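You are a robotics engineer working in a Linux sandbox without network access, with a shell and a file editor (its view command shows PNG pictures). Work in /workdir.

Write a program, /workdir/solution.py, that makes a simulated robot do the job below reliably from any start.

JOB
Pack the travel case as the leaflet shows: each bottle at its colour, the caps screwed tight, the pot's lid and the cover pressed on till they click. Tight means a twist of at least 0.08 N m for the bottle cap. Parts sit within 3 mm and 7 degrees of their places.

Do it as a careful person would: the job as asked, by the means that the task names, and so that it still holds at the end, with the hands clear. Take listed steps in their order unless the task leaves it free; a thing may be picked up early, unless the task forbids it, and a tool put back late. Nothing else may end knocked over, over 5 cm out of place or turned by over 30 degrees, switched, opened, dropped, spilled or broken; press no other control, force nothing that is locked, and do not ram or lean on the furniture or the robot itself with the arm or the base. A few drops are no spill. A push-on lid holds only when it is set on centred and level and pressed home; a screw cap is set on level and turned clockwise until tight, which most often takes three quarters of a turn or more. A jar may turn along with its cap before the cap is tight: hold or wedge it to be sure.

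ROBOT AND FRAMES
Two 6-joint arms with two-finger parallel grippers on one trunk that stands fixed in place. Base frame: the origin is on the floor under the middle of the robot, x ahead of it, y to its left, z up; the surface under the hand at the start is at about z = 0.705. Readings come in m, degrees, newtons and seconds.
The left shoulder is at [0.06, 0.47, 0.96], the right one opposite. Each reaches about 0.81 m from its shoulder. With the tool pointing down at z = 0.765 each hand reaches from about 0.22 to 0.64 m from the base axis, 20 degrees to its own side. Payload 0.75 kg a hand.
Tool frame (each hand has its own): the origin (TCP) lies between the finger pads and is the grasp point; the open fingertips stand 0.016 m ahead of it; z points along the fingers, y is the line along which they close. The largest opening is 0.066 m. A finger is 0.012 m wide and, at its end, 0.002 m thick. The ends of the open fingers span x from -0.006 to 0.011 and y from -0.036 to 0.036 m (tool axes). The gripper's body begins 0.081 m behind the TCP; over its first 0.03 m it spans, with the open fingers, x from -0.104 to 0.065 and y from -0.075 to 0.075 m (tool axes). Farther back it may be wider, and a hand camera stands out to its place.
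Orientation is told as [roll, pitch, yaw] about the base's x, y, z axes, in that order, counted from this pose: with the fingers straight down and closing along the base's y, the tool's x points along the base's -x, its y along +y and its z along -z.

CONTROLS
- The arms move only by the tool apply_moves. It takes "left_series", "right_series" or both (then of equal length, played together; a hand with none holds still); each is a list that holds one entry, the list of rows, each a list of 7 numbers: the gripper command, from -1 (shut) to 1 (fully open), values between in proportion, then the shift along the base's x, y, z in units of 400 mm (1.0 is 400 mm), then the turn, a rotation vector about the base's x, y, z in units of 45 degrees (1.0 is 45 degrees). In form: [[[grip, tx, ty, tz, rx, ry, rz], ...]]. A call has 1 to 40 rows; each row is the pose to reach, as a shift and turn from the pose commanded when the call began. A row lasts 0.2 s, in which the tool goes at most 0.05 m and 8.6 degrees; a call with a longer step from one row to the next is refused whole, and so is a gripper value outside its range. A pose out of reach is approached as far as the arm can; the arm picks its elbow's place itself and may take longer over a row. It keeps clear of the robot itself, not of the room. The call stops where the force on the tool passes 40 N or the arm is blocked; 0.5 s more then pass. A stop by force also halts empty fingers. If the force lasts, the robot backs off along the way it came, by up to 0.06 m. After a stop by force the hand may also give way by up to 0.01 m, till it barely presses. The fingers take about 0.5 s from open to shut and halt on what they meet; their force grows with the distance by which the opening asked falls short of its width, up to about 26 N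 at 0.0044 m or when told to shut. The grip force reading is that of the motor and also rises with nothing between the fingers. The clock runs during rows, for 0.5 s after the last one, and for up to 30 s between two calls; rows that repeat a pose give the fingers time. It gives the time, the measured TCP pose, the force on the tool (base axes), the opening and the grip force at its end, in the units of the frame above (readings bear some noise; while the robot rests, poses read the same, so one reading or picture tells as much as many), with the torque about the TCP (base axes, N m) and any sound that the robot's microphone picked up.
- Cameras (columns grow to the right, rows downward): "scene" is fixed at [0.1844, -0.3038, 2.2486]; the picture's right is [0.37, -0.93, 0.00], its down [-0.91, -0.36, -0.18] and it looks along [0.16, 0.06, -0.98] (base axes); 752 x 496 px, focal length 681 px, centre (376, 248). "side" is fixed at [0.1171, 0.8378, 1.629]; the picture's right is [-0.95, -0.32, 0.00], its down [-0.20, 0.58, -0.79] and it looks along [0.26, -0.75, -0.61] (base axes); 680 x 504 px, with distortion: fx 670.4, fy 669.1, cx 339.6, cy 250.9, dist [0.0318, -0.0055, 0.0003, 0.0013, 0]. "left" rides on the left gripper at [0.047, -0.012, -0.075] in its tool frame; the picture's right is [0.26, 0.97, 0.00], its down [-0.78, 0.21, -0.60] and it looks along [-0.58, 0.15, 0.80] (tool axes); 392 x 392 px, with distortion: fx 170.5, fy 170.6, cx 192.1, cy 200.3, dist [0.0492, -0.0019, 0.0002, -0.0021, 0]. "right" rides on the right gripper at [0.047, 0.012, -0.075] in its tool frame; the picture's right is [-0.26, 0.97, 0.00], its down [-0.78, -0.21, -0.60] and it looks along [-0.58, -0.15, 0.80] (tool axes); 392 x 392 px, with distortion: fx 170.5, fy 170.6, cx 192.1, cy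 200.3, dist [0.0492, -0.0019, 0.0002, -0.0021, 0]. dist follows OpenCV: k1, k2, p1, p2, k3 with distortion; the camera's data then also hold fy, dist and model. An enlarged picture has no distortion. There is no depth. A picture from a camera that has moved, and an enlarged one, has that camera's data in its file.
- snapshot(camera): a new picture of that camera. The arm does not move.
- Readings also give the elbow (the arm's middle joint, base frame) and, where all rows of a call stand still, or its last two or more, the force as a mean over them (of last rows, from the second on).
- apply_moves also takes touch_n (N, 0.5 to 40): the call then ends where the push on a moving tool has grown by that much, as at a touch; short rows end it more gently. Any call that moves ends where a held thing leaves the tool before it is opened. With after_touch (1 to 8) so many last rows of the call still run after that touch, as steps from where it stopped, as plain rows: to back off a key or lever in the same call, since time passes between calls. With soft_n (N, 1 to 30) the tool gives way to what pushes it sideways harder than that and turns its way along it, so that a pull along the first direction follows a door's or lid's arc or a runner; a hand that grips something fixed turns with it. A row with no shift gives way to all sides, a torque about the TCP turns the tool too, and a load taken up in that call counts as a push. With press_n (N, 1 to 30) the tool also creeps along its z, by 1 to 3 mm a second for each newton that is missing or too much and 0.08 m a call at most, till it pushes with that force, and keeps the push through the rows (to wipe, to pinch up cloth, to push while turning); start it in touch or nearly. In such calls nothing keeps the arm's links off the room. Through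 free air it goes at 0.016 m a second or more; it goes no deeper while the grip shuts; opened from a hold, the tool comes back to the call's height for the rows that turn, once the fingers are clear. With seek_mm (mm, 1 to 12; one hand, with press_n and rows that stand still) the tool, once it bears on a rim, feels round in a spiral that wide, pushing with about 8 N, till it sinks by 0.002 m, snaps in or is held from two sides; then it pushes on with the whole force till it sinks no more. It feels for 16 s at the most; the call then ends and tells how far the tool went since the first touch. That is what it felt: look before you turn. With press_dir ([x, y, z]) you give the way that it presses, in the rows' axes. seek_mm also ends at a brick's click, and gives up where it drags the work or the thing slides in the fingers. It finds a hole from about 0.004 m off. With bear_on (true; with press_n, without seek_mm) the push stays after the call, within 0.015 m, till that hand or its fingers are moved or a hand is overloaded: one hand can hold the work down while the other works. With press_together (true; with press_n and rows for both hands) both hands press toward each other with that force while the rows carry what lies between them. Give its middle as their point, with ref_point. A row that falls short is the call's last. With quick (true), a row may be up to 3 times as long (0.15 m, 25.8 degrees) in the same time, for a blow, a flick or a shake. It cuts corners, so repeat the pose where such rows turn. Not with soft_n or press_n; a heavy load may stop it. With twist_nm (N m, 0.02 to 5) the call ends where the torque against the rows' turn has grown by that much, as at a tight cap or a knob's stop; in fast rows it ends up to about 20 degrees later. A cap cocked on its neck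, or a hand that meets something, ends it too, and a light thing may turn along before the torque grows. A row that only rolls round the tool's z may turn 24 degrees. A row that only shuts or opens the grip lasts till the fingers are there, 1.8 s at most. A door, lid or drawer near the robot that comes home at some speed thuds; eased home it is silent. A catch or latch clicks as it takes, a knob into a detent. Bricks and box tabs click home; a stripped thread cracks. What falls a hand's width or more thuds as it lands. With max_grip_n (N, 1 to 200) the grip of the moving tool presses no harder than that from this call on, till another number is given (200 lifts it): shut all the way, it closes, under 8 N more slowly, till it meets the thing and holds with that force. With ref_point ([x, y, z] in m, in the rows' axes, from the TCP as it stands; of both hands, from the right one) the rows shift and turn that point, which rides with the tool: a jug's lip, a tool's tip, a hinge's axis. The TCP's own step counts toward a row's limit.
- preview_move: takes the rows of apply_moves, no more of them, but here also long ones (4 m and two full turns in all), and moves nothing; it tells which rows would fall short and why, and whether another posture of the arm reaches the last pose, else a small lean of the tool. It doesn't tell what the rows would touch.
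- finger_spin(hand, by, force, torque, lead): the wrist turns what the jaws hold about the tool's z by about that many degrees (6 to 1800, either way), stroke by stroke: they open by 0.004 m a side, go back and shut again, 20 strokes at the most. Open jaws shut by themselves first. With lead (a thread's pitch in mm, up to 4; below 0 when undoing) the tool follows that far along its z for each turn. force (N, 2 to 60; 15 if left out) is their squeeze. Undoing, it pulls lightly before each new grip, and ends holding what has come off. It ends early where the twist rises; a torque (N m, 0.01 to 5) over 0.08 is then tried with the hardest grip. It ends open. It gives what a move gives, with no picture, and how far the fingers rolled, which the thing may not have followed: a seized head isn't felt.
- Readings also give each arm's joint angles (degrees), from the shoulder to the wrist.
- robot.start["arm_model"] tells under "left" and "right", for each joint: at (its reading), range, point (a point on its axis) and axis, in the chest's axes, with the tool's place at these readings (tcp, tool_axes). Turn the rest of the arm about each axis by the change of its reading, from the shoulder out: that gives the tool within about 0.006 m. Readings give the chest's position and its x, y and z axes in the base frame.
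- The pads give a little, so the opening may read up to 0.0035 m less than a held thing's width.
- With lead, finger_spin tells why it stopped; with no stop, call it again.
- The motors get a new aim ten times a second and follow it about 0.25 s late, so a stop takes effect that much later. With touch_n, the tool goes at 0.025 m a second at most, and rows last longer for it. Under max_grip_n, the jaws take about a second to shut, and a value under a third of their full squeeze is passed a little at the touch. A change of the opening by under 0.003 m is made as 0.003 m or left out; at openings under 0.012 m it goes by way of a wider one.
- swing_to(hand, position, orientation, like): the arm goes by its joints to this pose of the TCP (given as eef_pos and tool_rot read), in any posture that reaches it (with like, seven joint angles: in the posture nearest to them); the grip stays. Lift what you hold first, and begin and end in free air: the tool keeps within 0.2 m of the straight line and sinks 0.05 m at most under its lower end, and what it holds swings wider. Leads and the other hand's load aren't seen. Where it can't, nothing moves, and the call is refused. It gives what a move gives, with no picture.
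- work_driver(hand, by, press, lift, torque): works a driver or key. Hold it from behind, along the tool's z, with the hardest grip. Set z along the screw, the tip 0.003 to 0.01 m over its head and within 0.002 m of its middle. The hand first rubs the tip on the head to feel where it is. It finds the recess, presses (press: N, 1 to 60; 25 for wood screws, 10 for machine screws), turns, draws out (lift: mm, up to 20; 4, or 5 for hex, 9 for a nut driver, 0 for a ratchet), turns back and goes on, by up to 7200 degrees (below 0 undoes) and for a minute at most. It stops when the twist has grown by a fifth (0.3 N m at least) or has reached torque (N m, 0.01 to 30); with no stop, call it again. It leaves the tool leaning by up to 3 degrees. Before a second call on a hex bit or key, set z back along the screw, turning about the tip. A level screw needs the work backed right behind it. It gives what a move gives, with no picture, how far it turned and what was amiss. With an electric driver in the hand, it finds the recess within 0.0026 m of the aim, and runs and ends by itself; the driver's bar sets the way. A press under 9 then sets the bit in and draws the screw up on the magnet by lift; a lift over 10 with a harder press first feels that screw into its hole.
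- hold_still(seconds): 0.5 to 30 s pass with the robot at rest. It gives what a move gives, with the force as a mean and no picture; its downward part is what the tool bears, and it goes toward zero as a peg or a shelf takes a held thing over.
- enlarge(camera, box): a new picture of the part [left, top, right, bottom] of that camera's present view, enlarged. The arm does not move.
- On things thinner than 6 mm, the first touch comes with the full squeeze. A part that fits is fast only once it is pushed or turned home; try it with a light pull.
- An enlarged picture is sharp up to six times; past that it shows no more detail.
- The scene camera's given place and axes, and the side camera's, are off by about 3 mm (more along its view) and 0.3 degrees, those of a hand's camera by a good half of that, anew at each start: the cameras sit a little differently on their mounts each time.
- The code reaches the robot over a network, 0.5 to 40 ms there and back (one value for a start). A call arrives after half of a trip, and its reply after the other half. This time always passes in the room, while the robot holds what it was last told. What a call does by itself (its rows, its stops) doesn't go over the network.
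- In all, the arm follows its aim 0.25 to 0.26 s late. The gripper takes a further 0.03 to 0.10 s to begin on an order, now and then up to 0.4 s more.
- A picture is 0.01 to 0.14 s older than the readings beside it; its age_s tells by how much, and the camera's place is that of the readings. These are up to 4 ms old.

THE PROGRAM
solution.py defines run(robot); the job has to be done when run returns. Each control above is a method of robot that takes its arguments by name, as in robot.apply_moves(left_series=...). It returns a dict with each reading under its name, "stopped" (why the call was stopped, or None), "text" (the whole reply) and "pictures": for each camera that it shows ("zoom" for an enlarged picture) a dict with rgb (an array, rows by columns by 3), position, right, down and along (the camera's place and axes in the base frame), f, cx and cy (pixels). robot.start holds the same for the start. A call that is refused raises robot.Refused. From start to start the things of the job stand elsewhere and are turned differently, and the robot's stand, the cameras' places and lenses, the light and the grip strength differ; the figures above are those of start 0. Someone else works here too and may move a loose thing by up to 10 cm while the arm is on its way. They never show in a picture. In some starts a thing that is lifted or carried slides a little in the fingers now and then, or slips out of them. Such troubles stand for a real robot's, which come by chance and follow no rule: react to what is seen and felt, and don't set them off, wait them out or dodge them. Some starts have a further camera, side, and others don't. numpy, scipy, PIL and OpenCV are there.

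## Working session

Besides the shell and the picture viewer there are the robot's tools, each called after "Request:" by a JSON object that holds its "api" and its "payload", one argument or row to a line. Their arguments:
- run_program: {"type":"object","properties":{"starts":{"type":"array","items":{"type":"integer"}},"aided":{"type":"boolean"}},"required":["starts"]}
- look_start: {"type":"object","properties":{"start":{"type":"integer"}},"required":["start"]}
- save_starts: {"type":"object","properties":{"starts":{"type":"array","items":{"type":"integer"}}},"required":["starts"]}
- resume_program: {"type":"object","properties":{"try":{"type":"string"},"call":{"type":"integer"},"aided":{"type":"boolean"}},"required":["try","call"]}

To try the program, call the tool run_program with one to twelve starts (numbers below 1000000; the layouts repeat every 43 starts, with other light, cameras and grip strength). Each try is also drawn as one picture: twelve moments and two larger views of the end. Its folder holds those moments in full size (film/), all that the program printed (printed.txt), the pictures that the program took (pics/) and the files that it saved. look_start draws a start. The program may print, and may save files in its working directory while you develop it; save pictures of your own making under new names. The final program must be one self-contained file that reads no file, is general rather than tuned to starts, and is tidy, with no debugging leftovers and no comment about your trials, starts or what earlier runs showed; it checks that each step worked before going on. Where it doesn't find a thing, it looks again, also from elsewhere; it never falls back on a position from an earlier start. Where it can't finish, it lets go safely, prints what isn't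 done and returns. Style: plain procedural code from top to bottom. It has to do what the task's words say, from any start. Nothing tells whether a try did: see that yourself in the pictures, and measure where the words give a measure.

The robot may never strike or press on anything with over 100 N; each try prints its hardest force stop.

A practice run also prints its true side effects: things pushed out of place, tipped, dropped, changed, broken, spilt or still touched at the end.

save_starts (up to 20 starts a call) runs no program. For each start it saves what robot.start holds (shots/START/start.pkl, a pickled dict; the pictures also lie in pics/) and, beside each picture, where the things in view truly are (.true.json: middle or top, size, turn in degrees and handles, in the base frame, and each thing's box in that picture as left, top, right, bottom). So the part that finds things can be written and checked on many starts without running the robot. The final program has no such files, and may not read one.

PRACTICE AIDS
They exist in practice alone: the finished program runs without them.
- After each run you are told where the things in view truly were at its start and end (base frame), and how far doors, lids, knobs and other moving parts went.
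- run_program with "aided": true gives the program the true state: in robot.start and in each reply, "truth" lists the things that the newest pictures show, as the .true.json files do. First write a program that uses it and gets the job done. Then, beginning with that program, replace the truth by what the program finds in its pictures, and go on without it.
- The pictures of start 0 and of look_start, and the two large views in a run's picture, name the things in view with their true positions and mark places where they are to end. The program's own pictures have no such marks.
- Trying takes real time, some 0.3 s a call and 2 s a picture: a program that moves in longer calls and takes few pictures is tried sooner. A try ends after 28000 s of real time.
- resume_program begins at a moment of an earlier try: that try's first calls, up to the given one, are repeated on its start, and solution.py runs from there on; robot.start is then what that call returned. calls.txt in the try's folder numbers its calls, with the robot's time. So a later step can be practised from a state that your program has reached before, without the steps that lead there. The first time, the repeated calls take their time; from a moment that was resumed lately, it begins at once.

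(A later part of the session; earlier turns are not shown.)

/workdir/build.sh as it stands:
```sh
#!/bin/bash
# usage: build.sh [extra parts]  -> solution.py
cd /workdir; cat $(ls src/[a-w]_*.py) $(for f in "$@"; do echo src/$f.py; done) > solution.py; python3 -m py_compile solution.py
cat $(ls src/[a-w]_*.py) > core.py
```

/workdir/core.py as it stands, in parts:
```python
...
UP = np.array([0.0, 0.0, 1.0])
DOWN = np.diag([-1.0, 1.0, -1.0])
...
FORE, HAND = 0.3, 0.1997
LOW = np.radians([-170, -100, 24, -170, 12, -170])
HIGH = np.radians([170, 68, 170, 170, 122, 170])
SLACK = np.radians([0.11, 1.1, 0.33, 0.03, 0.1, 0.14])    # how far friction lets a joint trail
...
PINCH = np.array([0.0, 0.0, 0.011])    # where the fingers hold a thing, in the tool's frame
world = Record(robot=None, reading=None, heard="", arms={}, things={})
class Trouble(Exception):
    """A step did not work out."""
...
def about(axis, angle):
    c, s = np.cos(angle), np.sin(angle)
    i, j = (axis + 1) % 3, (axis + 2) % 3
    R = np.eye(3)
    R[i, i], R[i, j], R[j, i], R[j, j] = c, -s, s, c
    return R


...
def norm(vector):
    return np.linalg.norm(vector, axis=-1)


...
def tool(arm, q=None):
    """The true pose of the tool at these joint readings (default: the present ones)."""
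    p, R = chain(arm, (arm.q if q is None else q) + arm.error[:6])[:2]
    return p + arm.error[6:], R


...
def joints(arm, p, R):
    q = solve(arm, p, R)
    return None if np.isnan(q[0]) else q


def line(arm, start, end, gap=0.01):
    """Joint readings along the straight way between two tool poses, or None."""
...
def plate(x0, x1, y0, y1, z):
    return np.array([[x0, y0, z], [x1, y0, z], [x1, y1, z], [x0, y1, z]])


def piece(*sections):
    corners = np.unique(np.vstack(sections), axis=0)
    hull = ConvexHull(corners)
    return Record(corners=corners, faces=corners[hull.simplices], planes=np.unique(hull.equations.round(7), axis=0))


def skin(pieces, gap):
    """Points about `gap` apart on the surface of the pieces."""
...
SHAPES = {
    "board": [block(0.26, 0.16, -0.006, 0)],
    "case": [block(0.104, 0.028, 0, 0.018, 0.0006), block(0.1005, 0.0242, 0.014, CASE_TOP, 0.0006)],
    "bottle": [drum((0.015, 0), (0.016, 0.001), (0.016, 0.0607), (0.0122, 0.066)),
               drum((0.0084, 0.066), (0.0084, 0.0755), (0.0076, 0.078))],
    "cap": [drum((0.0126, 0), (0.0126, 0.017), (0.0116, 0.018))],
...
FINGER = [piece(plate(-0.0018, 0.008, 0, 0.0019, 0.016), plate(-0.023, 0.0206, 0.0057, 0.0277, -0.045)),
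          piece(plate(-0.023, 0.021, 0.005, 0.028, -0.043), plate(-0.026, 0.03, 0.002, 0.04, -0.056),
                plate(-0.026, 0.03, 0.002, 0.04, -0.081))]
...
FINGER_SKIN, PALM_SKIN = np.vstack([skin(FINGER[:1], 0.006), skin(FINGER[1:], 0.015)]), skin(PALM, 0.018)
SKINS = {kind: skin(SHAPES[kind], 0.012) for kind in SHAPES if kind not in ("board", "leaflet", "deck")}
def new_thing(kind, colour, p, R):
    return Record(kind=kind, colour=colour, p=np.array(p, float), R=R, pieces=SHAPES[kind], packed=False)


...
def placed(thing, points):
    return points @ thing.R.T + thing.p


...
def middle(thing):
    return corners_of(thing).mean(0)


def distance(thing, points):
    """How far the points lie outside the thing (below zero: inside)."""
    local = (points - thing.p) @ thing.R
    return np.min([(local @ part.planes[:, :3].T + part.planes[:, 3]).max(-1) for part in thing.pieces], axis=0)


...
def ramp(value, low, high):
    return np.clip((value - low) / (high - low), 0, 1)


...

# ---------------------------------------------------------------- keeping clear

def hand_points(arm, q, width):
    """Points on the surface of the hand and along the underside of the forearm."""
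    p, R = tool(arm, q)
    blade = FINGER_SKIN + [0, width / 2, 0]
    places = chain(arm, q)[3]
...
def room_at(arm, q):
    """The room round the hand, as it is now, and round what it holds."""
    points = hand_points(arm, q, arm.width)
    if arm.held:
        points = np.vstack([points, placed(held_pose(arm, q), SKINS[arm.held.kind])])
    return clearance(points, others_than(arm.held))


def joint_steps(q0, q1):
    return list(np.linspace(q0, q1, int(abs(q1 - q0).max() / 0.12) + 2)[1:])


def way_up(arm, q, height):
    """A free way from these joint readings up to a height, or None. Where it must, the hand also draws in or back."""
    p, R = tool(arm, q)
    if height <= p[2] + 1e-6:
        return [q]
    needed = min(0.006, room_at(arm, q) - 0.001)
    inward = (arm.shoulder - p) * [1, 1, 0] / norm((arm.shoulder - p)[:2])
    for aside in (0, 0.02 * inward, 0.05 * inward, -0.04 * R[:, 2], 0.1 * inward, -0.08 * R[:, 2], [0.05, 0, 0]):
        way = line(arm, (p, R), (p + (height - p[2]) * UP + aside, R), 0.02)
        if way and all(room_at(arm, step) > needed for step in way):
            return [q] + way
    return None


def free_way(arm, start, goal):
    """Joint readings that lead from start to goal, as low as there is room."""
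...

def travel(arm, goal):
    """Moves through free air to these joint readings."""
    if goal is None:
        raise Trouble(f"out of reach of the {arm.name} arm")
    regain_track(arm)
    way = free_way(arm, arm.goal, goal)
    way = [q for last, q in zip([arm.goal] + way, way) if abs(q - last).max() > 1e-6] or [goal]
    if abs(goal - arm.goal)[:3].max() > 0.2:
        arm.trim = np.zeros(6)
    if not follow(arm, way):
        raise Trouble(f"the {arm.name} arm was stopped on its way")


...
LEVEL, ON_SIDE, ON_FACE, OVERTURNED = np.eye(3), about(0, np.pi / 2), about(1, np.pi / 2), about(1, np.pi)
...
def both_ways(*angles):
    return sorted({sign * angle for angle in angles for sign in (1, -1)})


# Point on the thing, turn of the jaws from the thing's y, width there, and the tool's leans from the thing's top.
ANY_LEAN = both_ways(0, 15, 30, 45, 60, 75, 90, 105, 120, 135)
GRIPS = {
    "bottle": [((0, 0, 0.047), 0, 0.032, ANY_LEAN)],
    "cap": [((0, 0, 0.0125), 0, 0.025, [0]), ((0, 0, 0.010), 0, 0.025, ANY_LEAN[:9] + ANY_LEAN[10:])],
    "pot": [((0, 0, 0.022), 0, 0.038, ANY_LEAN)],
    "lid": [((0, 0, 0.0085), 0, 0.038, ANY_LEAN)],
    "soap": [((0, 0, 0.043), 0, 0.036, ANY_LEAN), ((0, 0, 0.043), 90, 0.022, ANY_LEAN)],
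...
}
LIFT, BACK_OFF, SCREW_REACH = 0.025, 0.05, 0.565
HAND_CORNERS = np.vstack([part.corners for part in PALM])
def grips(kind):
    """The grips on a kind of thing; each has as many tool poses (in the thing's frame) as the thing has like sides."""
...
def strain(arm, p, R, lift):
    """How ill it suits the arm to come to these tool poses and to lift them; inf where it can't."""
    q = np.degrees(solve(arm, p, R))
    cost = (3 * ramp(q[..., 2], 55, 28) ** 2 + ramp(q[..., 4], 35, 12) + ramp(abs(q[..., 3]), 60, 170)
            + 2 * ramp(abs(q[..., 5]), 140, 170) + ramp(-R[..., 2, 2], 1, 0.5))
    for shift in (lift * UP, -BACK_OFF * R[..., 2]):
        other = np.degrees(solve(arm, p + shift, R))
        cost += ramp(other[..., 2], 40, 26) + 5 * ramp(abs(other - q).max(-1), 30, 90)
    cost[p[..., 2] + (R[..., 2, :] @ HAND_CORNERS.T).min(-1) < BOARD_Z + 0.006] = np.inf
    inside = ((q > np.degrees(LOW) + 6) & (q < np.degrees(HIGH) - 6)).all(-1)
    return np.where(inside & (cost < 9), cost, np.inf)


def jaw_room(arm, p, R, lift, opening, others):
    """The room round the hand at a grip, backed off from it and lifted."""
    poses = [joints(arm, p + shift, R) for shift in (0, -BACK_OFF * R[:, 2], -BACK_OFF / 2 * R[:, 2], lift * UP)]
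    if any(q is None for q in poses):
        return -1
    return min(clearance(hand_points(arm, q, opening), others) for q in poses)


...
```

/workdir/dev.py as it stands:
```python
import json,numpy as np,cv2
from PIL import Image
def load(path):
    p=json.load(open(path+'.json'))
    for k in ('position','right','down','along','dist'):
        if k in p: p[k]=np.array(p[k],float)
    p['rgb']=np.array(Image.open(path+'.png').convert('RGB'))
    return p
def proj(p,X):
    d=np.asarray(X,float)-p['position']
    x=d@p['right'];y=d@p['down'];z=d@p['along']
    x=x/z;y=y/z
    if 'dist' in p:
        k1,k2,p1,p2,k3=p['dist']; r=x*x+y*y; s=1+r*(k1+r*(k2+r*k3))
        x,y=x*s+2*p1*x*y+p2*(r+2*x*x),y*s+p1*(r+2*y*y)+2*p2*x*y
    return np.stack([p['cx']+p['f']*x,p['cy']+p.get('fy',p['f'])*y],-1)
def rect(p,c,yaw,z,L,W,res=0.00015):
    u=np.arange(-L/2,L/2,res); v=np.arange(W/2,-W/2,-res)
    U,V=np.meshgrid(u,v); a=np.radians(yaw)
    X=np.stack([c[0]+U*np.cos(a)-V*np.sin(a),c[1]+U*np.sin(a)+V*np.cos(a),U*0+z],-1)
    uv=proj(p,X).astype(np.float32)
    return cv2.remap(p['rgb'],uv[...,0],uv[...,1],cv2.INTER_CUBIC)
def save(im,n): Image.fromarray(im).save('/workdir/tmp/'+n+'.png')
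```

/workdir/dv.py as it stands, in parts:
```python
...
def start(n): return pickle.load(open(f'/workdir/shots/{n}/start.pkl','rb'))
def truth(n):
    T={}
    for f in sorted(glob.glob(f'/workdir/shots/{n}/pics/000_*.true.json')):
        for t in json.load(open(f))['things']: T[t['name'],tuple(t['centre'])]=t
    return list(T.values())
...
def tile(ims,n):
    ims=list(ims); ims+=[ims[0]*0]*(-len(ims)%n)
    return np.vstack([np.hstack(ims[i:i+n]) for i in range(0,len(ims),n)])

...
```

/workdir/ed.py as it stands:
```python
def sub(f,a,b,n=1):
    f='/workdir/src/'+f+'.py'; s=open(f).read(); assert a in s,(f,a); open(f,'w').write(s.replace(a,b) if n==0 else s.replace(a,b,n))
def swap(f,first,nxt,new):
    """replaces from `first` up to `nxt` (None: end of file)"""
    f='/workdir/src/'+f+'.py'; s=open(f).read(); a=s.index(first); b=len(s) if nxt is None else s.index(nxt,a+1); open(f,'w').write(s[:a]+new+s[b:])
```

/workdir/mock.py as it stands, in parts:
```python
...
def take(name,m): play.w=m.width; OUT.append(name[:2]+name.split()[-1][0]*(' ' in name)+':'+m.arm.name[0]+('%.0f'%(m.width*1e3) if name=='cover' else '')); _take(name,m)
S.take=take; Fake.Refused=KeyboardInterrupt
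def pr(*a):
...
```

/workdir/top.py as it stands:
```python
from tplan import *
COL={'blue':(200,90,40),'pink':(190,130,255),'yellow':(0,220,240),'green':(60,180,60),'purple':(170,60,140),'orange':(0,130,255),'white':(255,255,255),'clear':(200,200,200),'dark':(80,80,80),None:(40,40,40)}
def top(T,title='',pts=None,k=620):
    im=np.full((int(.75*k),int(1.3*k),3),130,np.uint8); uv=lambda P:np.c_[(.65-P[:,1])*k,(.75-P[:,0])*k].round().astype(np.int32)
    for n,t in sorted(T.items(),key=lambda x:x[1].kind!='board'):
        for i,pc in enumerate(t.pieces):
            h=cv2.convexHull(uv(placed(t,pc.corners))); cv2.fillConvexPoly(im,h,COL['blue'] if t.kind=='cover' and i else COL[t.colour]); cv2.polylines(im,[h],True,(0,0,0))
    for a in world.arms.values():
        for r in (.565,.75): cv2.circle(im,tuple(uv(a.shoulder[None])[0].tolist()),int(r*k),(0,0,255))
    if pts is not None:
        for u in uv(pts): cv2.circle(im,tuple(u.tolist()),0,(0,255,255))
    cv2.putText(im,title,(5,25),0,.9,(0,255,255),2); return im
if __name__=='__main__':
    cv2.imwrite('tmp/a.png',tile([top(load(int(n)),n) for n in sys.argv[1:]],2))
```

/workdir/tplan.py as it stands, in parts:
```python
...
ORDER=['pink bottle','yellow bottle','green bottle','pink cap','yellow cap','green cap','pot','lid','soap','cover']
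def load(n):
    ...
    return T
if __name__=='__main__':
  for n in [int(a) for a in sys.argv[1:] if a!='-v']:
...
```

```bash
cd /workdir; python3 - <<'F'
from dv import *
st=start(3)
for j in st['arm_model']['right']['joints'] if isinstance(st['arm_model']['right'],dict) and 'joints' in st['arm_model']['right'] else [st['arm_model']['right']]: print(j)
F
cat tcov.py | head -50
```

```text
{'at': [51.42, 14.51, 0.0, 81.34, 0.08, 84.69, 51.25], 'range': [[-175.0, 175.0], [-104.0, 70.0], [0.0, 0.0], [2.0, 178.0], [-175.0, 175.0], [-105.0, 126.0], [-175.0, 175.0]], 'point': [[0.06, -0.47, -0.0481], [0.06, -0.47, 0.0], [0.06, -0.47, 0.0], [0.1428, -0.3662, 0.2755], [0.2669, -0.2107, 0.2551], [0.3289, -0.1329, 0.245], [0.3282, -0.1336, 0.1402]], 'axis': [[0.0, 0.0, 1.0], [-0.7817, 0.6236, 0.0], [0.0, 0.0, 0.0], [-0.7817, 0.6236, 0.0], [0.6204, 0.7776, -0.1019], [-0.7816, 0.6238, 0.0014], [-0.007, -0.0065, -1.0]], 'slides': [False, False, False, False, False, False, False], 'tcp': [0.3276, -0.1342, 0.0452], 'tool_axes': [[-1.0, -0.0019, 0.0062], [-0.0019, 1.0, -0.0065], [-0.0062, -0.0065, -1.0]]}
from tplan import *
S.GRIPS['cover']=[((0, 0, 0.0905), 90, 0.05, both_ways(30, 45, 60, 70, 80,90))]+[((x, -0.012, 0.006), 90 * side, 0.002, [120*side, 130 * side, 140 * side]) for x in (-0.103, 0.103) for side in (1, -1)]
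for n in map(int,sys.argv[1:]):
    T=load(n)
    for name in ORDER[:-1]+['case']: T.pop(name,None)
    t=T['cover']; out=[]
    for arm in world.arms.values():
        for k,g in enumerate(grips('cover')):
            for c in range(2):
                p,R=placed(t,g.p[c]),t.R@g.R[c]; s=strain(arm,p[None],R[None],LIFT)[0]; q=joints(arm,p,R)
                if q is not None and R[2,2]<0:
                    rooms={nm:jaw_room(arm,p,R,LIFT,g.width+.008,[o]) for nm,o in T.items() if o is not t}; w=min(rooms,key=rooms.get)
                    out.append('%s%d/w%.0f tilt%.0f s%.1f %s%.0f q%s\n'%(arm.name[0],k,g.width*1e3,np.degrees(np.arccos(-R[2,2])),s,w[:5],rooms[w]*1e3,np.degrees(q).round()))
    print(n,'cov',middle(t)[:2],t.R[:2,2],'\n',*out)
```

```bash
cd /workdir; python3 - <<'F'
from tplan import *
for n in range(30):
    T=load(n); c=T['cover']; b=T['board']; tr=[t for t in truth(n) if 'cover' in t['name']][0]
    print(n,'board',b.p[:2].round(2),'cover',(middle(c)-b.p)[:2].round(2),'tilt',tr['tilt'],'yaw',tr['yaw'],'z',tr['foot_top_z'],'case',(T['case'].p-b.p)[:2].round(2),round(np.degrees(np.arctan2(*T['case'].R[1::-1,0]))))
F
```

```text
0 board [ 0.47 -0.11] cover [ 0.14 -0.03] tilt 90 yaw 103.0 z [0.711, 0.767] case [0.01 0.  ] -89
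1 board [ 0.4  -0.07] cover [ 0.1  -0.17] tilt 90 yaw -98.0 z [0.711, 0.767] case [0. 0.] -90
2 board [ 0.4  -0.07] cover [ 0.12 -0.13] tilt 0 yaw -90.0 z [0.711, 0.807] case [ 0.01 -0.03] 77
3 board [ 0.47 -0.03] cover [ 0.12 -0.06] tilt 90 yaw -72.0 z [0.711, 0.767] case [0.01 0.  ] -90
4 board [ 0.47 -0.12] cover [ 0.15 -0.1 ] tilt 90 yaw -82.0 z [0.711, 0.767] case [0. 0.] -91
5 board [0.4  0.06] cover [ 0.11 -0.14] tilt 0 yaw -92.0 z [0.711, 0.807] case [ 0. -0.] -92
6 board [ 0.35 -0.19] cover [ 0.14 -0.04] tilt 90 yaw 85.0 z [0.711, 0.767] case [0.01 0.  ] -90
7 board [ 0.45 -0.02] cover [ 0.14 -0.14] tilt 90 yaw -55.0 z [0.711, 0.767] case [0.01 0.  ] -89
8 board [ 0.46 -0.17] cover [ 0.15 -0.13] tilt 90 yaw 95.0 z [0.711, 0.767] case [-0.    0.03] -2
9 board [ 0.46 -0.12] cover [ 0.14 -0.1 ] tilt 90 yaw 95.0 z [0.711, 0.767] case [-0.04 -0.  ] 167
10 board [ 0.45 -0.03] cover [ 0.11 -0.04] tilt 90 yaw 103.0 z [0.711, 0.767] case [0.01 0.  ] -91
11 board [ 0.46 -0.03] cover [ 0.16 -0.12] tilt 98 yaw 98.0 z [0.703, 0.775] case [-0.05 -0.  ] -19
12 board [ 0.4  -0.08] cover [ 0.14 -0.02] tilt 90 yaw 126.0 z [0.711, 0.767] case [0. 0.] -90
13 board [ 0.5  -0.06] cover [ 0.14 -0.12] tilt 90 yaw -64.0 z [0.711, 0.767] case [-0.01 -0.02] -95
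14 board [ 0.4  -0.07] cover [ 0.16 -0.15] tilt 90 yaw 132.0 z [0.711, 0.767] case [0. 0.] -90
15 board [ 0.47 -0.06] cover [ 0.13 -0.03] tilt 90 yaw 83.0 z [0.711, 0.767] case [0.01 0.  ] -88
16 board [ 0.4  -0.04] cover [ 0.14 -0.05] tilt 90 yaw 82.0 z [0.711, 0.767] case [0.01 0.  ] -91
17 board [ 0.46 -0.  ] cover [ 0.15 -0.08] tilt 90 yaw -64.0 z [0.711, 0.767] case [-0.05  0.01] 1
18 board [ 0.4  -0.07] cover [ 0.13 -0.11] tilt 90 yaw -54.0 z [0.711, 0.767] case [0. 0.] -90
19 board [ 0.46 -0.08] cover [ 0.1  -0.15] tilt 90 yaw 80.0 z [0.711, 0.767] case [0.01 0.  ] -93
20 board [ 0.45 -0.07] cover [ 0.1  -0.19] tilt 90 yaw 169.0 z [0.711, 0.767] case [-0.05 -0.05] 161
21 board [ 0.44 -0.03] cover [ 0.11 -0.14] tilt 0 yaw -92.0 z [0.711, 0.807] case [-0.02 -0.02] -82
22 board [ 0.46 -0.02] cover [ 0.16 -0.15] tilt 90 yaw -23.0 z [0.711, 0.767] case [0.01 0.04] -1
23 board [0.46 0.03] cover [ 0.12 -0.13] tilt 0 yaw -89.0 z [0.711, 0.807] case [-0.01 -0.04] 104
24 board [ 0.4  -0.07] cover [ 0.17 -0.07] tilt 90 yaw -8.0 z [0.705, 0.772] case [0. 0.] -90
25 board [ 0.46 -0.02] cover [ 0.12 -0.14] tilt 0 yaw -90.0 z [0.711, 0.807] case [0.03 0.03] -173
26 board [ 0.36 -0.17] cover [ 0.16 -0.12] tilt 90 yaw -7.0 z [0.711, 0.767] case [0.01 0.  ] -90
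27 board [ 0.4  -0.03] cover [ 0.14 -0.09] tilt 90 yaw -86.0 z [0.711, 0.767] case [0. 0.] -89
28 board [0.4  0.03] cover [ 0.18 -0.12] tilt 91 yaw 26.0 z [0.705, 0.772] case [0. 0.] -90
29 board [ 0.42 -0.08] cover [ 0.16 -0.05] tilt 90 yaw 155.0 z [0.711, 0.767] case [0.01 0.  ] -90
```

```bash
cd /workdir; cat > tcov.py <<'F'
"""share of random cover poses for which some grip is feasible (case left out)"""
from tplan import *
def poses(count):
    rng=np.random.default_rng(1); out=[]
    while len(out)<count:
        T=load(int(rng.integers(30))); b=T['board']
        for name in ORDER[:-1]+['case']: T.pop(name,None)
        R=about(2,rng.uniform(0,2*np.pi))@ON_SIDE; c=b.p+[rng.uniform(.10,.18),rng.uniform(-.19,-.02),.028]
        T['cover']=new_thing('cover','clear',c-R[:,2]*.048,R)
        if distance(T['leaflet'],placed(T['cover'],SKINS['cover'])).min()>.02 and c[0]<.63: out.append(dict(T))
    return out
def feasible(T,G):
    t=T['cover']; others=[o for o in T.values() if o is not t]; best=np.inf
    for arm in world.arms.values():
        for g in G:
            p,R=placed(t,g.p),t.R@g.R; s=S.strain(arm,p,R,LIFT)
            for c in range(2):
                if s[c]<best and S.jaw_room(arm,p[c],R[c],LIFT,g.width+.008,others)>.001: best=s[c]
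    return best
P=poses(200); REAL=[]
for n in range(30):
    T=load(n)
    for name in ORDER[:-1]+['case']: T.pop(name,None)
    REAL.append(dict(T))
def ev(tag):
    G=S.grips('cover'); r=np.array([feasible(T,G) for T in P]); q=np.array([feasible(T,G) for T in REAL])
    print(tag,'fail %.1f%%'%(100*np.mean(np.isinf(r))),'hard %.1f%%'%(100*np.mean(r>3)),'real',np.nonzero(np.isinf(q))[0],np.nonzero(q>3)[0],flush=True); return r
if __name__=='__main__':
    ev('now')
    S.GRIPS['cover']=[((0, 0, 0.0905), 90, 0.05, both_ways(*range(20,101,5)))]+[((x, -0.012, 0.007), 90 * side, 0.002, [l*side for l in range(110,156,5)]) for x in (-0.103, 0.103) for side in (1, -1)]+S.GRIPS['cover'][:1]
    ev('fine')
    import inspect
    src=inspect.getsource(S.strain)
    def variant(tag,low,high,margin,wrap=False):
        S.LOW[:],S.HIGH[:]=np.radians(low),np.radians(high); s=src.replace('+ 6','+ %d'%margin).replace('- 6','- %d'%margin)
        if wrap: s=s.replace('abs(other - q)','abs((other - q+180)%360-180)')
        exec(s,vars(S)); return ev(tag)
    variant('wide',[-170,-100,24,-174,10,-174],[170,70,170,174,122,174],3)
    variant('flip',[-170,-100,24,-190,10,-190],[170,70,170,190,122,190],3,True)
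    variant('flip+sing',[-170,-100,24,-190,-5,-190],[170,70,170,190,122,190],3,True)
F
python3 tcov.py
```

```text
now fail 13.0% hard 13.5% real [14 28] [12 14 28]
fine fail 7.0% hard 7.0% real [28] [28]
wide fail 3.5% hard 3.5% real [] []
flip fail 3.5% hard 3.5% real [] []
flip+sing fail 3.0% hard 3.0% real [] []
```

```bash
cd /workdir; grep -h "MOVE cover" runs/024_start*/log.txt | sort | uniq -c | grep 0.002; grep -h "PLAN cover" runs/024_start{0,19,27}/log.txt; python3 - <<'F'
from tplan import *
wall=Record(kind='x',p=np.zeros(3),R=LEVEL,pieces=[piece(plate(-.104,.104,.026,.028,0),plate(-.104,.104,.026,.028,.082))])
F=skin(FINGER,0.002)
for side in (1,-1):
  for lean in (115,122,127,132,137,142,147,152,157,162):
    out=[]
    for y in (-.016,-.012,-.006,0,.006,.012):
        R=about(2,np.radians(90*side))@about(1,np.radians(lean*side))@DOWN; p=np.array([.103,y,.007])-R@(PINCH+[.002,0,0]); r=1
        for w in (0.002,0.02):
            b=F+[0,w/2,0]; P=np.vstack([b,b*[1,-1,1],PALM_SKIN])@R.T+p; r=min(r,distance(wall,P).min())
        out.append('%5.1f/%3.0f'%(r*1e3,(P[:,1].min()+.028)*1e3))
    print(side,lean,*out)
F
```

```text
      1 MOVE cover right False 0.002 t1155
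      1 MOVE cover right False 0.002 t968
PLAN cover 19.9 [('r', 28, 41, -24), ('r', 11, 51, -33), ('r', 3, 47, -13)] 13
PLAN cover 20.1 [('r', 28, 50, 6), ('l', 14, 44, -6), ('r', 3, 39, -23)] 17
PLAN cover 9.2 [('l', 14, 44, -6), ('r', 3, 39, -23)] 4
PLAN cover 4.0 [('r', 3, 39, -23)] 2
PLAN cover 22.9 [('r', 22, 44, 8), ('l', 11, 52, -2), ('r', 5, 43, -12)] 25
PLAN cover 10.4 [('l', 11, 52, -2), ('r', 5, 43, -12)] 4
PLAN cover 5.3 [('r', 5, 43, -12)] 2
PLAN cover 6.0 [('r', 6, 43, -12)] 2
PLAN cover 10.4 [('r', 14, 49, 2), ('l', 4, 38, 6)] 4
PLAN cover 4.8 [('l', 4, 38, 6)] 2
PLAN cover 5.9 [('l', 4, 38, 6)] 2
1 115  -0.7/  6  -0.7/ 10  -0.7/ 16  -0.8/ 22  -1.0/ 28  -1.0/ 34
1 122   1.0/  6   0.1/ 10  -0.7/ 16  -0.8/ 22  -0.7/ 28  -1.0/ 34
1 127   3.7/  6   3.0/ 10   0.4/ 16  -0.8/ 22  -0.7/ 28  -1.0/ 34
1 132   6.2/  6   4.9/ 10   2.5/ 16   0.4/ 22  -0.9/ 28  -0.9/ 34
1 137   9.1/  5   6.7/  9   4.3/ 15   1.9/ 21  -0.6/ 27  -0.9/ 33
1 142  10.7/ -8   9.1/ -4   6.7/  2   3.3/  8   0.7/ 14  -0.7/ 20
1 147  13.3/-21  10.8/-17   8.2/-11   4.8/ -5   2.0/  1  -0.8/  7
1 152  15.3/-34  12.9/-30   9.6/-24   6.5/-18   3.6/-12  -0.1/ -6
1 157  17.3/-46  14.7/-42  11.2/-36   8.1/-30   4.6/-24   0.7/-18
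1 162  19.5/-58  16.6/-54  12.9/-48   9.4/-42   5.6/-36   1.4/-30
-1 115  -0.9/  5  -0.9/  9  -1.0/ 15  -1.0/ 21  -0.8/ 27  -0.9/ 33
-1 122  -0.9/  5  -0.9/  9  -0.9/ 15  -0.8/ 21  -0.9/ 27  -0.9/ 33
-1 127   0.8/  4  -0.1/  8  -0.9/ 14  -0.8/ 20  -0.9/ 26  -0.8/ 32
-1 132   3.9/  4   2.4/  8   0.8/ 14  -0.9/ 20  -1.0/ 26  -0.9/ 32
-1 137   6.4/  4   4.7/  8   2.7/ 14   0.7/ 20  -0.5/ 26  -0.8/ 32
-1 142   8.5/  4   7.4/  8   4.9/ 14   2.2/ 20   0.3/ 26  -0.9/ 32
-1 147  10.7/  4   9.1/  8   6.5/ 14   3.9/ 20   1.2/ 26  -0.4/ 32
-1 152  13.0/ -6  11.3/ -2   8.3/  4   5.3/ 10   2.5/ 16   0.1/ 22
-1 157  15.4/-14  13.1/-10  10.0/ -4   6.8/  2   3.6/  8   0.8/ 14
-1 162  17.8/-23  14.9/-19  11.5/-13   8.2/ -7   4.7/ -1   1.4/  5
```

```bash
cd /workdir; python3 - <<'F'
from tplan import *
body=Record(kind='x',p=np.zeros(3),R=LEVEL,pieces=SHAPES['cover'][:1])
F=skin(FINGER,0.002)
for lean in both_ways(30,45,60,65,70,75,80,85,90):
    out=[]
    for y,z in ((0,.0905),(0,.092),(0,.0935),(0.003,.0905),(0.003,.0925)):
        R=about(2,np.radians(90))@about(1,np.radians(lean))@DOWN; p=np.array([0,y*np.sign(lean),z])-R@(PINCH+[.002,0,0]); r=1
        for w in (0.05,0.066):
            b=F+[0,w/2,0]; P=np.vstack([b,b*[1,-1,1],PALM_SKIN])@R.T+p; r=min(r,distance(body,P).min())
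        out.append('%5.1f/%3.0f'%(r*1e3,((P[:,1]*np.sign(lean)).min()+.028)*1e3))
    print(lean,*out)
F
```

```text
-90  -3.7/ 23  -2.5/ 23  -1.0/ 23  -3.2/ 26  -1.4/ 26
-85  -1.6/ 23  -0.3/ 23   1.2/ 23  -1.3/ 26   0.6/ 26
-80   0.6/ 22   2.0/ 22   3.5/ 22   0.6/ 25   2.6/ 25
-75   1.1/ 22   2.6/ 22   4.1/ 22   1.1/ 25   3.1/ 25
-70   0.9/ 22   2.4/ 22   3.9/ 22   0.9/ 25   2.9/ 25
-65   0.6/ 22   2.1/ 22   3.6/ 22   0.6/ 25   2.6/ 25
-60   0.5/ 22   2.0/ 22   3.5/ 22   0.5/ 25   2.5/ 25
-45   0.4/ 22   1.9/ 22   3.4/ 22   0.4/ 25   2.4/ 25
-30   0.9/-13   2.4/-13   3.9/-13   0.9/-10   2.9/-10
30   2.0/ 14   3.5/ 14   5.0/ 14   2.0/ 17   4.0/ 17
45   2.0/ 20   3.5/ 20   5.0/ 20   2.0/ 23   4.0/ 23
60   2.4/ 21   3.9/ 21   5.4/ 21   2.4/ 24   4.4/ 24
65   2.6/ 21   4.1/ 21   5.6/ 21   2.6/ 24   4.6/ 24
70   2.9/ 21   4.4/ 21   5.9/ 21   2.9/ 24   4.9/ 24
75   1.1/ 22   2.5/ 22   4.0/ 22   1.3/ 25   3.2/ 25
80  -1.2/ 22   0.2/ 22   1.7/ 22  -0.7/ 25   1.1/ 25
85  -3.3/ 22  -2.0/ 22  -0.5/ 22  -2.7/ 25  -0.9/ 25
90  -5.0/ 23  -4.1/ 23  -2.9/ 23  -4.4/ 26  -2.8/ 26
```

```bash
cd /workdir; python3 - <<'F'
from ed import *
sub('a_arm','''LOW = np.radians([-170, -100, 24, -170, 12, -170])
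HIGH = np.radians([170, 68, 170, 170, 122, 170])''','''LOW = np.radians([-170, -100, 24, -173, 10, -173])
HIGH = np.radians([170, 69.5, 170, 173, 122, 173])''')
swap('h_plan','ANY_LEAN = ','LIFT, BACK_OFF','''ANY_LEAN = both_ways(0, 15, 22, 30, 37, 45, 52, 60, 75, 90, 105, 120, 135)
GRIPS = {
    "bottle": [((0, 0, 0.047), 0, 0.032, ANY_LEAN)],
    "cap": [((0, 0, 0.0125), 0, 0.025, [0]), ((0, 0, 0.010), 0, 0.025, [lean for lean in ANY_LEAN if lean])],
    "pot": [((0, 0, 0.022), 0, 0.038, ANY_LEAN)],
    "lid": [((0, 0, 0.0085), 0, 0.038, ANY_LEAN)],
    "soap": [((0, 0, 0.043), 0, 0.036, ANY_LEAN), ((0, 0, 0.043), 90, 0.022, ANY_LEAN)],
    "case": [((x, 0, 0.026), 0, 0.0485, both_ways(0, 15, 30, 40)) for x in (0, -0.03, 0.03)],
    # The cover: by the handle's sides, by the handle's ends, or by the rim of an end wall.
    "cover": [((0, 0, 0.0905), 0, 0.014, both_ways(0, 15, 30, 40)),
              ((0, 0, 0.0912), 90, 0.05, both_ways(30, 37, 45, 52, 60, 65, 70, 75, 80))]
    + [((x, y, 0.007), 90 * side, 0.002, [lean * side - 2.5]) for x in (-0.103, 0.103) for side in (1, -1)
       for y, lean in ((-0.013, 125), (-0.012, 130), (-0.007, 135), (-0.002, 140), (0, 145), (0.005, 150))],
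}
''')
sub('h_plan','''    inside = ((q > np.degrees(LOW) + 6) & (q < np.degrees(HIGH) - 6)).all(-1)
    return np.where(inside & (cost < 9), cost, np.inf)''','''    spare = np.minimum(q - np.degrees(LOW), np.degrees(HIGH) - q).min(-1)
    return np.where((spare > 2.5) & (cost < 9), cost + 3 * ramp(spare, 7, 2.5), np.inf)''')
swap('e_route','def way_up(','def travel(','''def is_free(arm, q0, q1, needed):
    """Whether there is this much room all along the straight way in the joints."""
    length, done = norm((q1 - q0) * LEVERS) + 1e-9, 0
    while done < length:
        room = room_at(arm, q0 + (q1 - q0) * done / length)
        if room < needed:
            return False
        done += max(0.7 * room, 0.006)
    return room_at(arm, q1) >= needed


def way_up(arm, q, height):
    """A free way from these joint readings up to a height, or None. Where it must, the hand also draws in or back."""
    p, R = tool(arm, q)
    if height <= p[2] + 1e-6:
        return [q]
    needed = min(0.006, room_at(arm, q) - 0.001)
    inward = (arm.shoulder - p) * [1, 1, 0] / norm((arm.shoulder - p)[:2])
    for aside in (0, 0.02 * inward, 0.05 * inward, -0.04 * R[:, 2], 0.1 * inward, -0.08 * R[:, 2], [0.05, 0, 0]):
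        way = line(arm, (p, R), (p + (height - p[2]) * UP + aside, R), 0.02)
        if way and all(room_at(arm, step) > needed for step in way):
            return [q] + way
    return None


def joined(stops):
    return [q for pair in zip(stops, stops[1:]) for q in joint_steps(*pair)]


def plain_way(arm, start, goal):
    """A way up, across and down, as low as there is room; or None."""
    top = max(tool(arm, start)[0][2], tool(arm, goal)[0][2])
    for needed in (0.02, 0.01):
        for height in [0, top] + [z for z in (0.82, 0.85, 0.88, 0.92, 0.97, 1.04, 1.12) if z > top]:
            up, down = (way_up(arm, q, height) or way_up(arm, q, min(height, 0.85)) for q in (start, goal))
            if not (up and down):
                continue
            first, last = up[-1], down[-1]
            for stops in ([first, last], [first, np.r_[last[:3], first[3:]], last], [first, np.r_[first[:3], last[3:]], last]):
                if all(is_free(arm, *pair, needed) for pair in zip(stops, stops[1:])):
                    return up[1:] + joined(stops) + down[-2::-1]
    return None


def winding_way(arm, start, goal):
    """A way found by growing a tree of free steps from either end till they meet; or None."""
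    needed = min(0.012, room_at(arm, start) - 0.001, room_at(arm, goal) - 0.001)
    low, high = np.maximum(np.minimum(start, goal) - 0.7, LOW), np.minimum(np.maximum(start, goal) + 0.7, HIGH)
    trees, dice = ([[start]], [[goal]]), np.random.default_rng(world.setbacks)

    def grow(tree, target):
        branch = min(tree, key=lambda branch: norm((branch[-1] - target) * LEVERS))
        for q in joint_steps(branch[-1], target):
            if not is_free(arm, branch[-1], q, needed):
                break
            branch = branch + [q]
            tree.append(branch)
        return branch

    for k in range(300 if needed > 0 else 0):
        one = grow(trees[k % 2], dice.uniform(low, high))
        other = grow(trees[1 - k % 2], one[-1])
        if norm(one[-1] - other[-1]) < 1e-6:
            way, stops = (one + other[::-1])[::-1 if k % 2 else 1], [start]
            while way:
                i = max(i for i, q in enumerate(way) if i < 2 or is_free(arm, stops[-1], q, needed))
                stops, way = stops + [way[i]], way[i + 1:]
            return joined(stops)
    return None


''')
sub('e_route','''    way = free_way(arm, arm.goal, goal)
''','''    way = plain_way(arm, arm.goal, goal) or winding_way(arm, arm.goal, goal)
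    if not way:
        raise Trouble(f"no free way for the {arm.name} arm")
''')
sub('e_route','''keeping clear

''','''keeping clear

LEVERS = np.array([0.75, 0.75, 0.5, 0.25, 0.25, 0.12])    # m of the hand's way for a radian of each joint


''')
F
./build.sh x_dev; python3 - <<'F'
from tcov import *
ev('new')
F
sed -i 's/^S.take=take;/_w=S.winding_way\ndef ww(*a):\n    t=time.time(); w=_w(*a); OUT.append("RRT%.0fs"%(time.time()-t)); return w\nS.winding_way=ww\nS.take=take;/' mock.py
export OMP_NUM_THREADS=1; (python3 mock.py 7 12 14 > tmp/o1 & python3 mock.py 22 28 29 > tmp/o2; wait); cat tmp/o1 tmp/o2
```

```text
new fail 10.5% hard 12.5% real [] [28]
7 13s ca:r pib:l pib:l yeb:l grb:l pic:l yec:l yec:r grc:l grc:r po:r li:r so:l so:r co:r50 co:r14
12 13s ca:r pib:l yeb:l grb:l pic:r yec:l yec:r grc:l grc:r po:r li:r so:r RRT0s co:r2 co:l50 co:r14
14 11s ca:r pib:l yeb:l grb:l pic:l yec:r grc:l grc:r po:r li:r so:r co:r2 co:r50 co:r14
22 9s ca:l pib:l yeb:l grb:l pic:l yec:l grc:l po:r po:l li:r so:l co:r50 co:l14
28 52s pib:l yeb:l grb:l pic:l yec:l !no way was found to the next thing @choose_move !no way was found to the next thing @choose_move !no way was found to the next thing @choose_move
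29 10s ca:r pib:l yeb:l grb:l pic:r yec:r grc:l grc:r po:r li:r so:r co:r2 co:l50 co:r14
```

```bash
cd /workdir; python3 - <<'F'
from tcov import *
G0=list(S.GRIPS['cover'])
for extra in ([85],[85,90],[85,90,95],[25,20],[85,90,25,20]):
    S.GRIPS['cover']=G0+[((0, 0, 0.0935), 90, 0.05, both_ways(*extra))]; r=ev(str(extra))
from top import top,tile
S.GRIPS['cover']=G0+[((0, 0, 0.0935), 90, 0.05, both_ways(85,90))]; r=ev('x')
cv2.imwrite('tmp/a.png',tile([top(P[i],str(i),k=380) for i in np.nonzero(np.isinf(r))[0][:16]],4))
F
```

```text
[85] fail 10.5% hard 12.5% real [] [28]
[85, 90] fail 9.5% hard 12.0% real [] [28]
[85, 90, 95] fail 8.5% hard 10.5% real [] [28]
[25, 20] fail 10.5% hard 12.5% real [] [28]
[85, 90, 25, 20] fail 9.5% hard 12.0% real [] [28]
x fail 9.5% hard 12.0% real [] [28]
```

View /workdir/tmp/a.png

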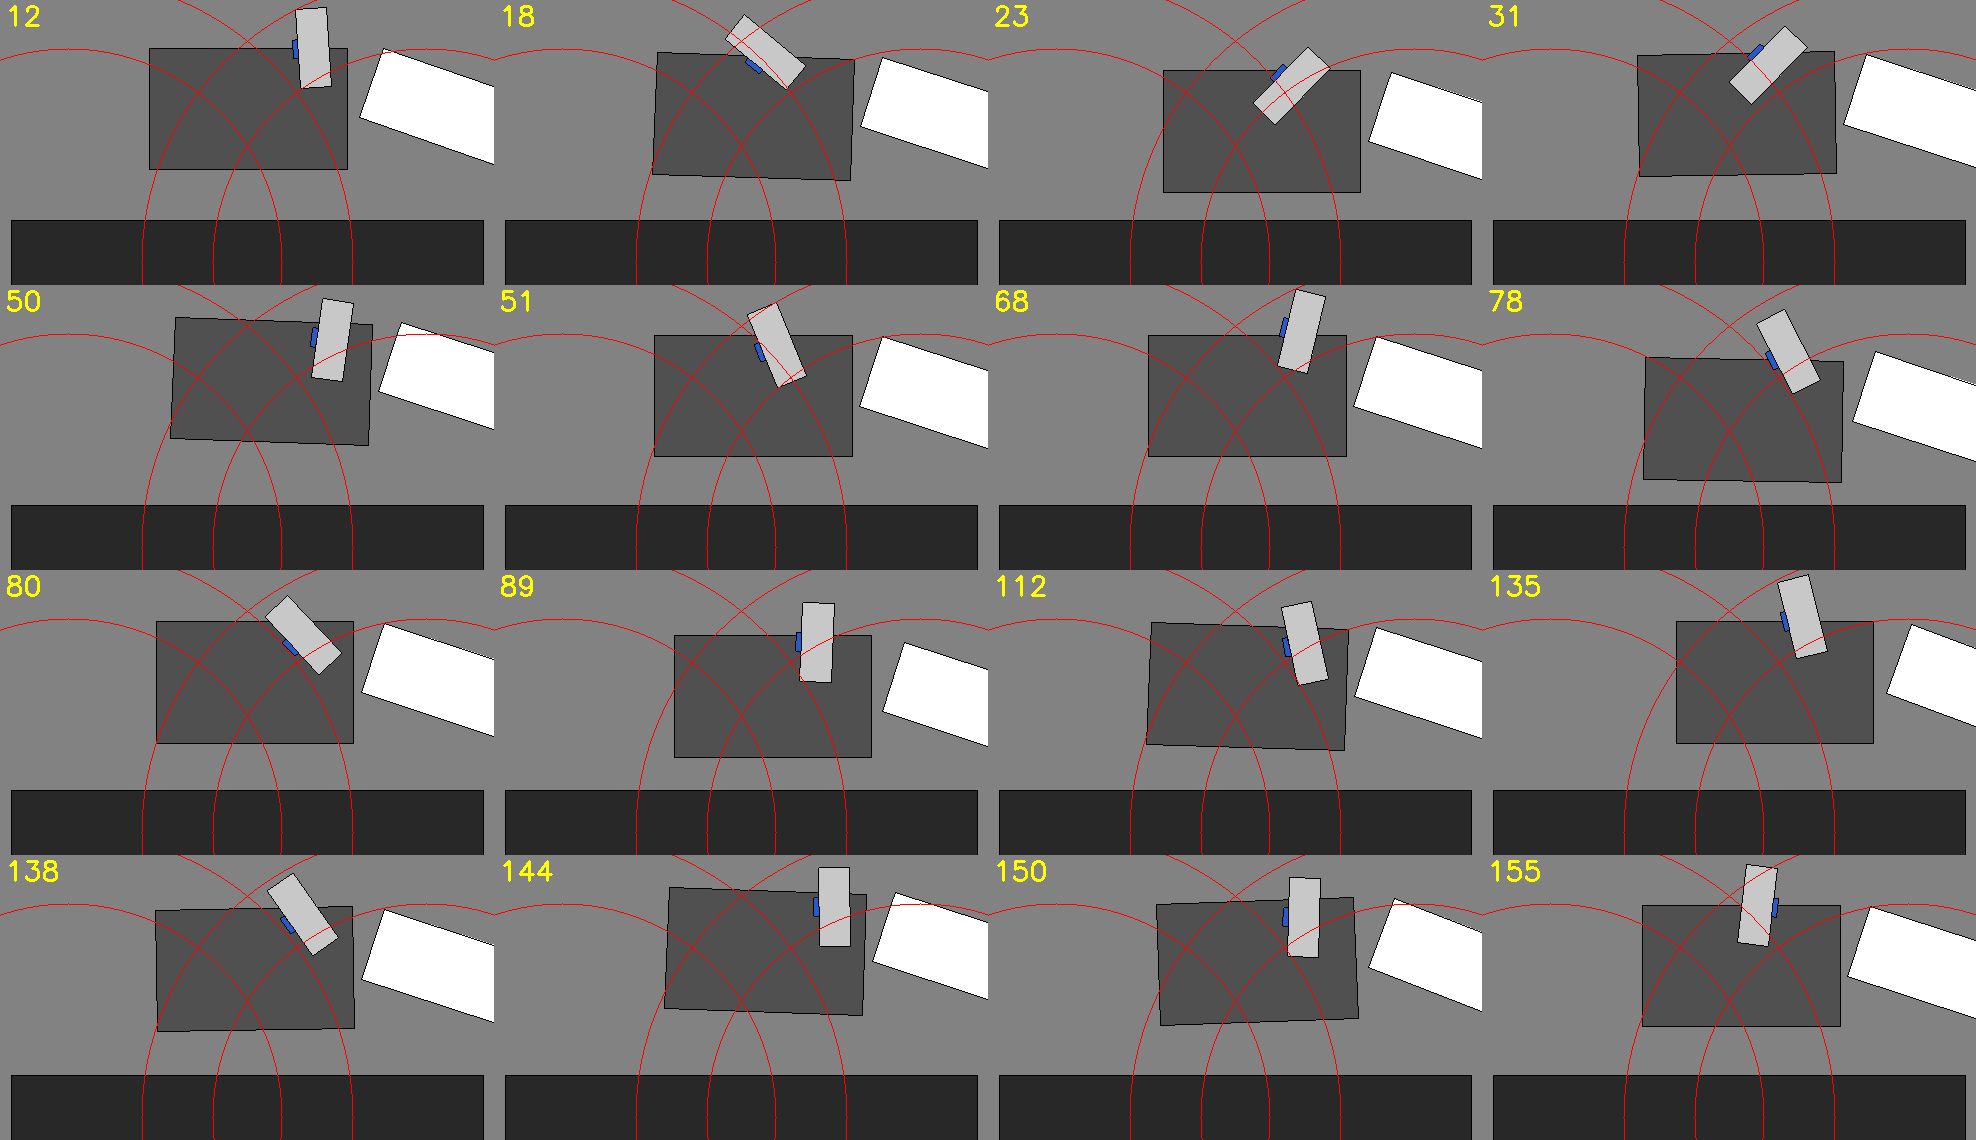

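```bash
cd /workdir; python3 - <<'F'
from tcov import *
import tcov
g0=S.grips
def with_skews(pitch,yaw):
    def grips(kind):
        G=g0(kind); out=list(G)
        for g in G:
            pin=g.p+g.R@PINCH
            for a in (pitch if g.width>.04 else yaw if g.width<.005 else ()):
                for s in (1,-1):
                    R=g.R@about(0,np.radians(a*s)) if g.width>.04 else about(1,np.radians(a*s))@g.R
                    out.append(Record(**{**vars(g),'R':R,'p':pin-R@PINCH}))
        return out
    S.grips=grips; return ev(str((pitch,yaw)))
for a in (([10],[]),([10,20],[]),([10,20,30],[]),([],[15]),([10,20],[15])): r=with_skews(*a)
print(np.nonzero(np.isinf(r)))
F
```

```text
([10], []) fail 7.0% hard 8.0% real [] [28]
([10, 20], []) fail 5.5% hard 6.0% real [] []
([10, 20, 30], []) fail 3.0% hard 3.0% real [] []
([], [15]) fail 6.0% hard 6.5% real [] []
([10, 20], [15]) fail 1.5% hard 1.5% real [] []
(array([12, 18, 68]),)
```

```bash
cd /workdir; ls; wc -l src/*.py; cat build.sh
```

```text
__pycache__
bak
build.sh
conv.py
core.py
dev.py
dv.py
ed.py
fitshape.py
lg.sh
mock.py
mont2.py
old
ov.py
pics
raw.py
runs
shots
solution.py
src
start0
tab2.py
tang.py
tcase.py
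tcov.py
tcov2.py
tleaf.py
tmp
top.py
tplan.py
ts.sh
tsee.py
tsurvey.py
ttw.py
why.py
  207 src/a_arm.py
  161 src/b_shapes.py
  219 src/c_vision.py
  150 src/e_route.py
   87 src/f_calib.py
  229 src/g_find.py
  204 src/h_plan.py
  300 src/i_handle.py
  108 src/w_main.py
   50 src/x_dev.py
   25 src/x_exp.py
   15 src/x_mosaic.py
 1755 total
#!/bin/bash
# usage: build.sh [extra parts]  -> solution.py
cd /workdir; cat $(ls src/[a-w]_*.py) $(for f in "$@"; do echo src/$f.py; done) > solution.py; python3 -m py_compile solution.py
cat $(ls src/[a-w]_*.py) > core.py
```

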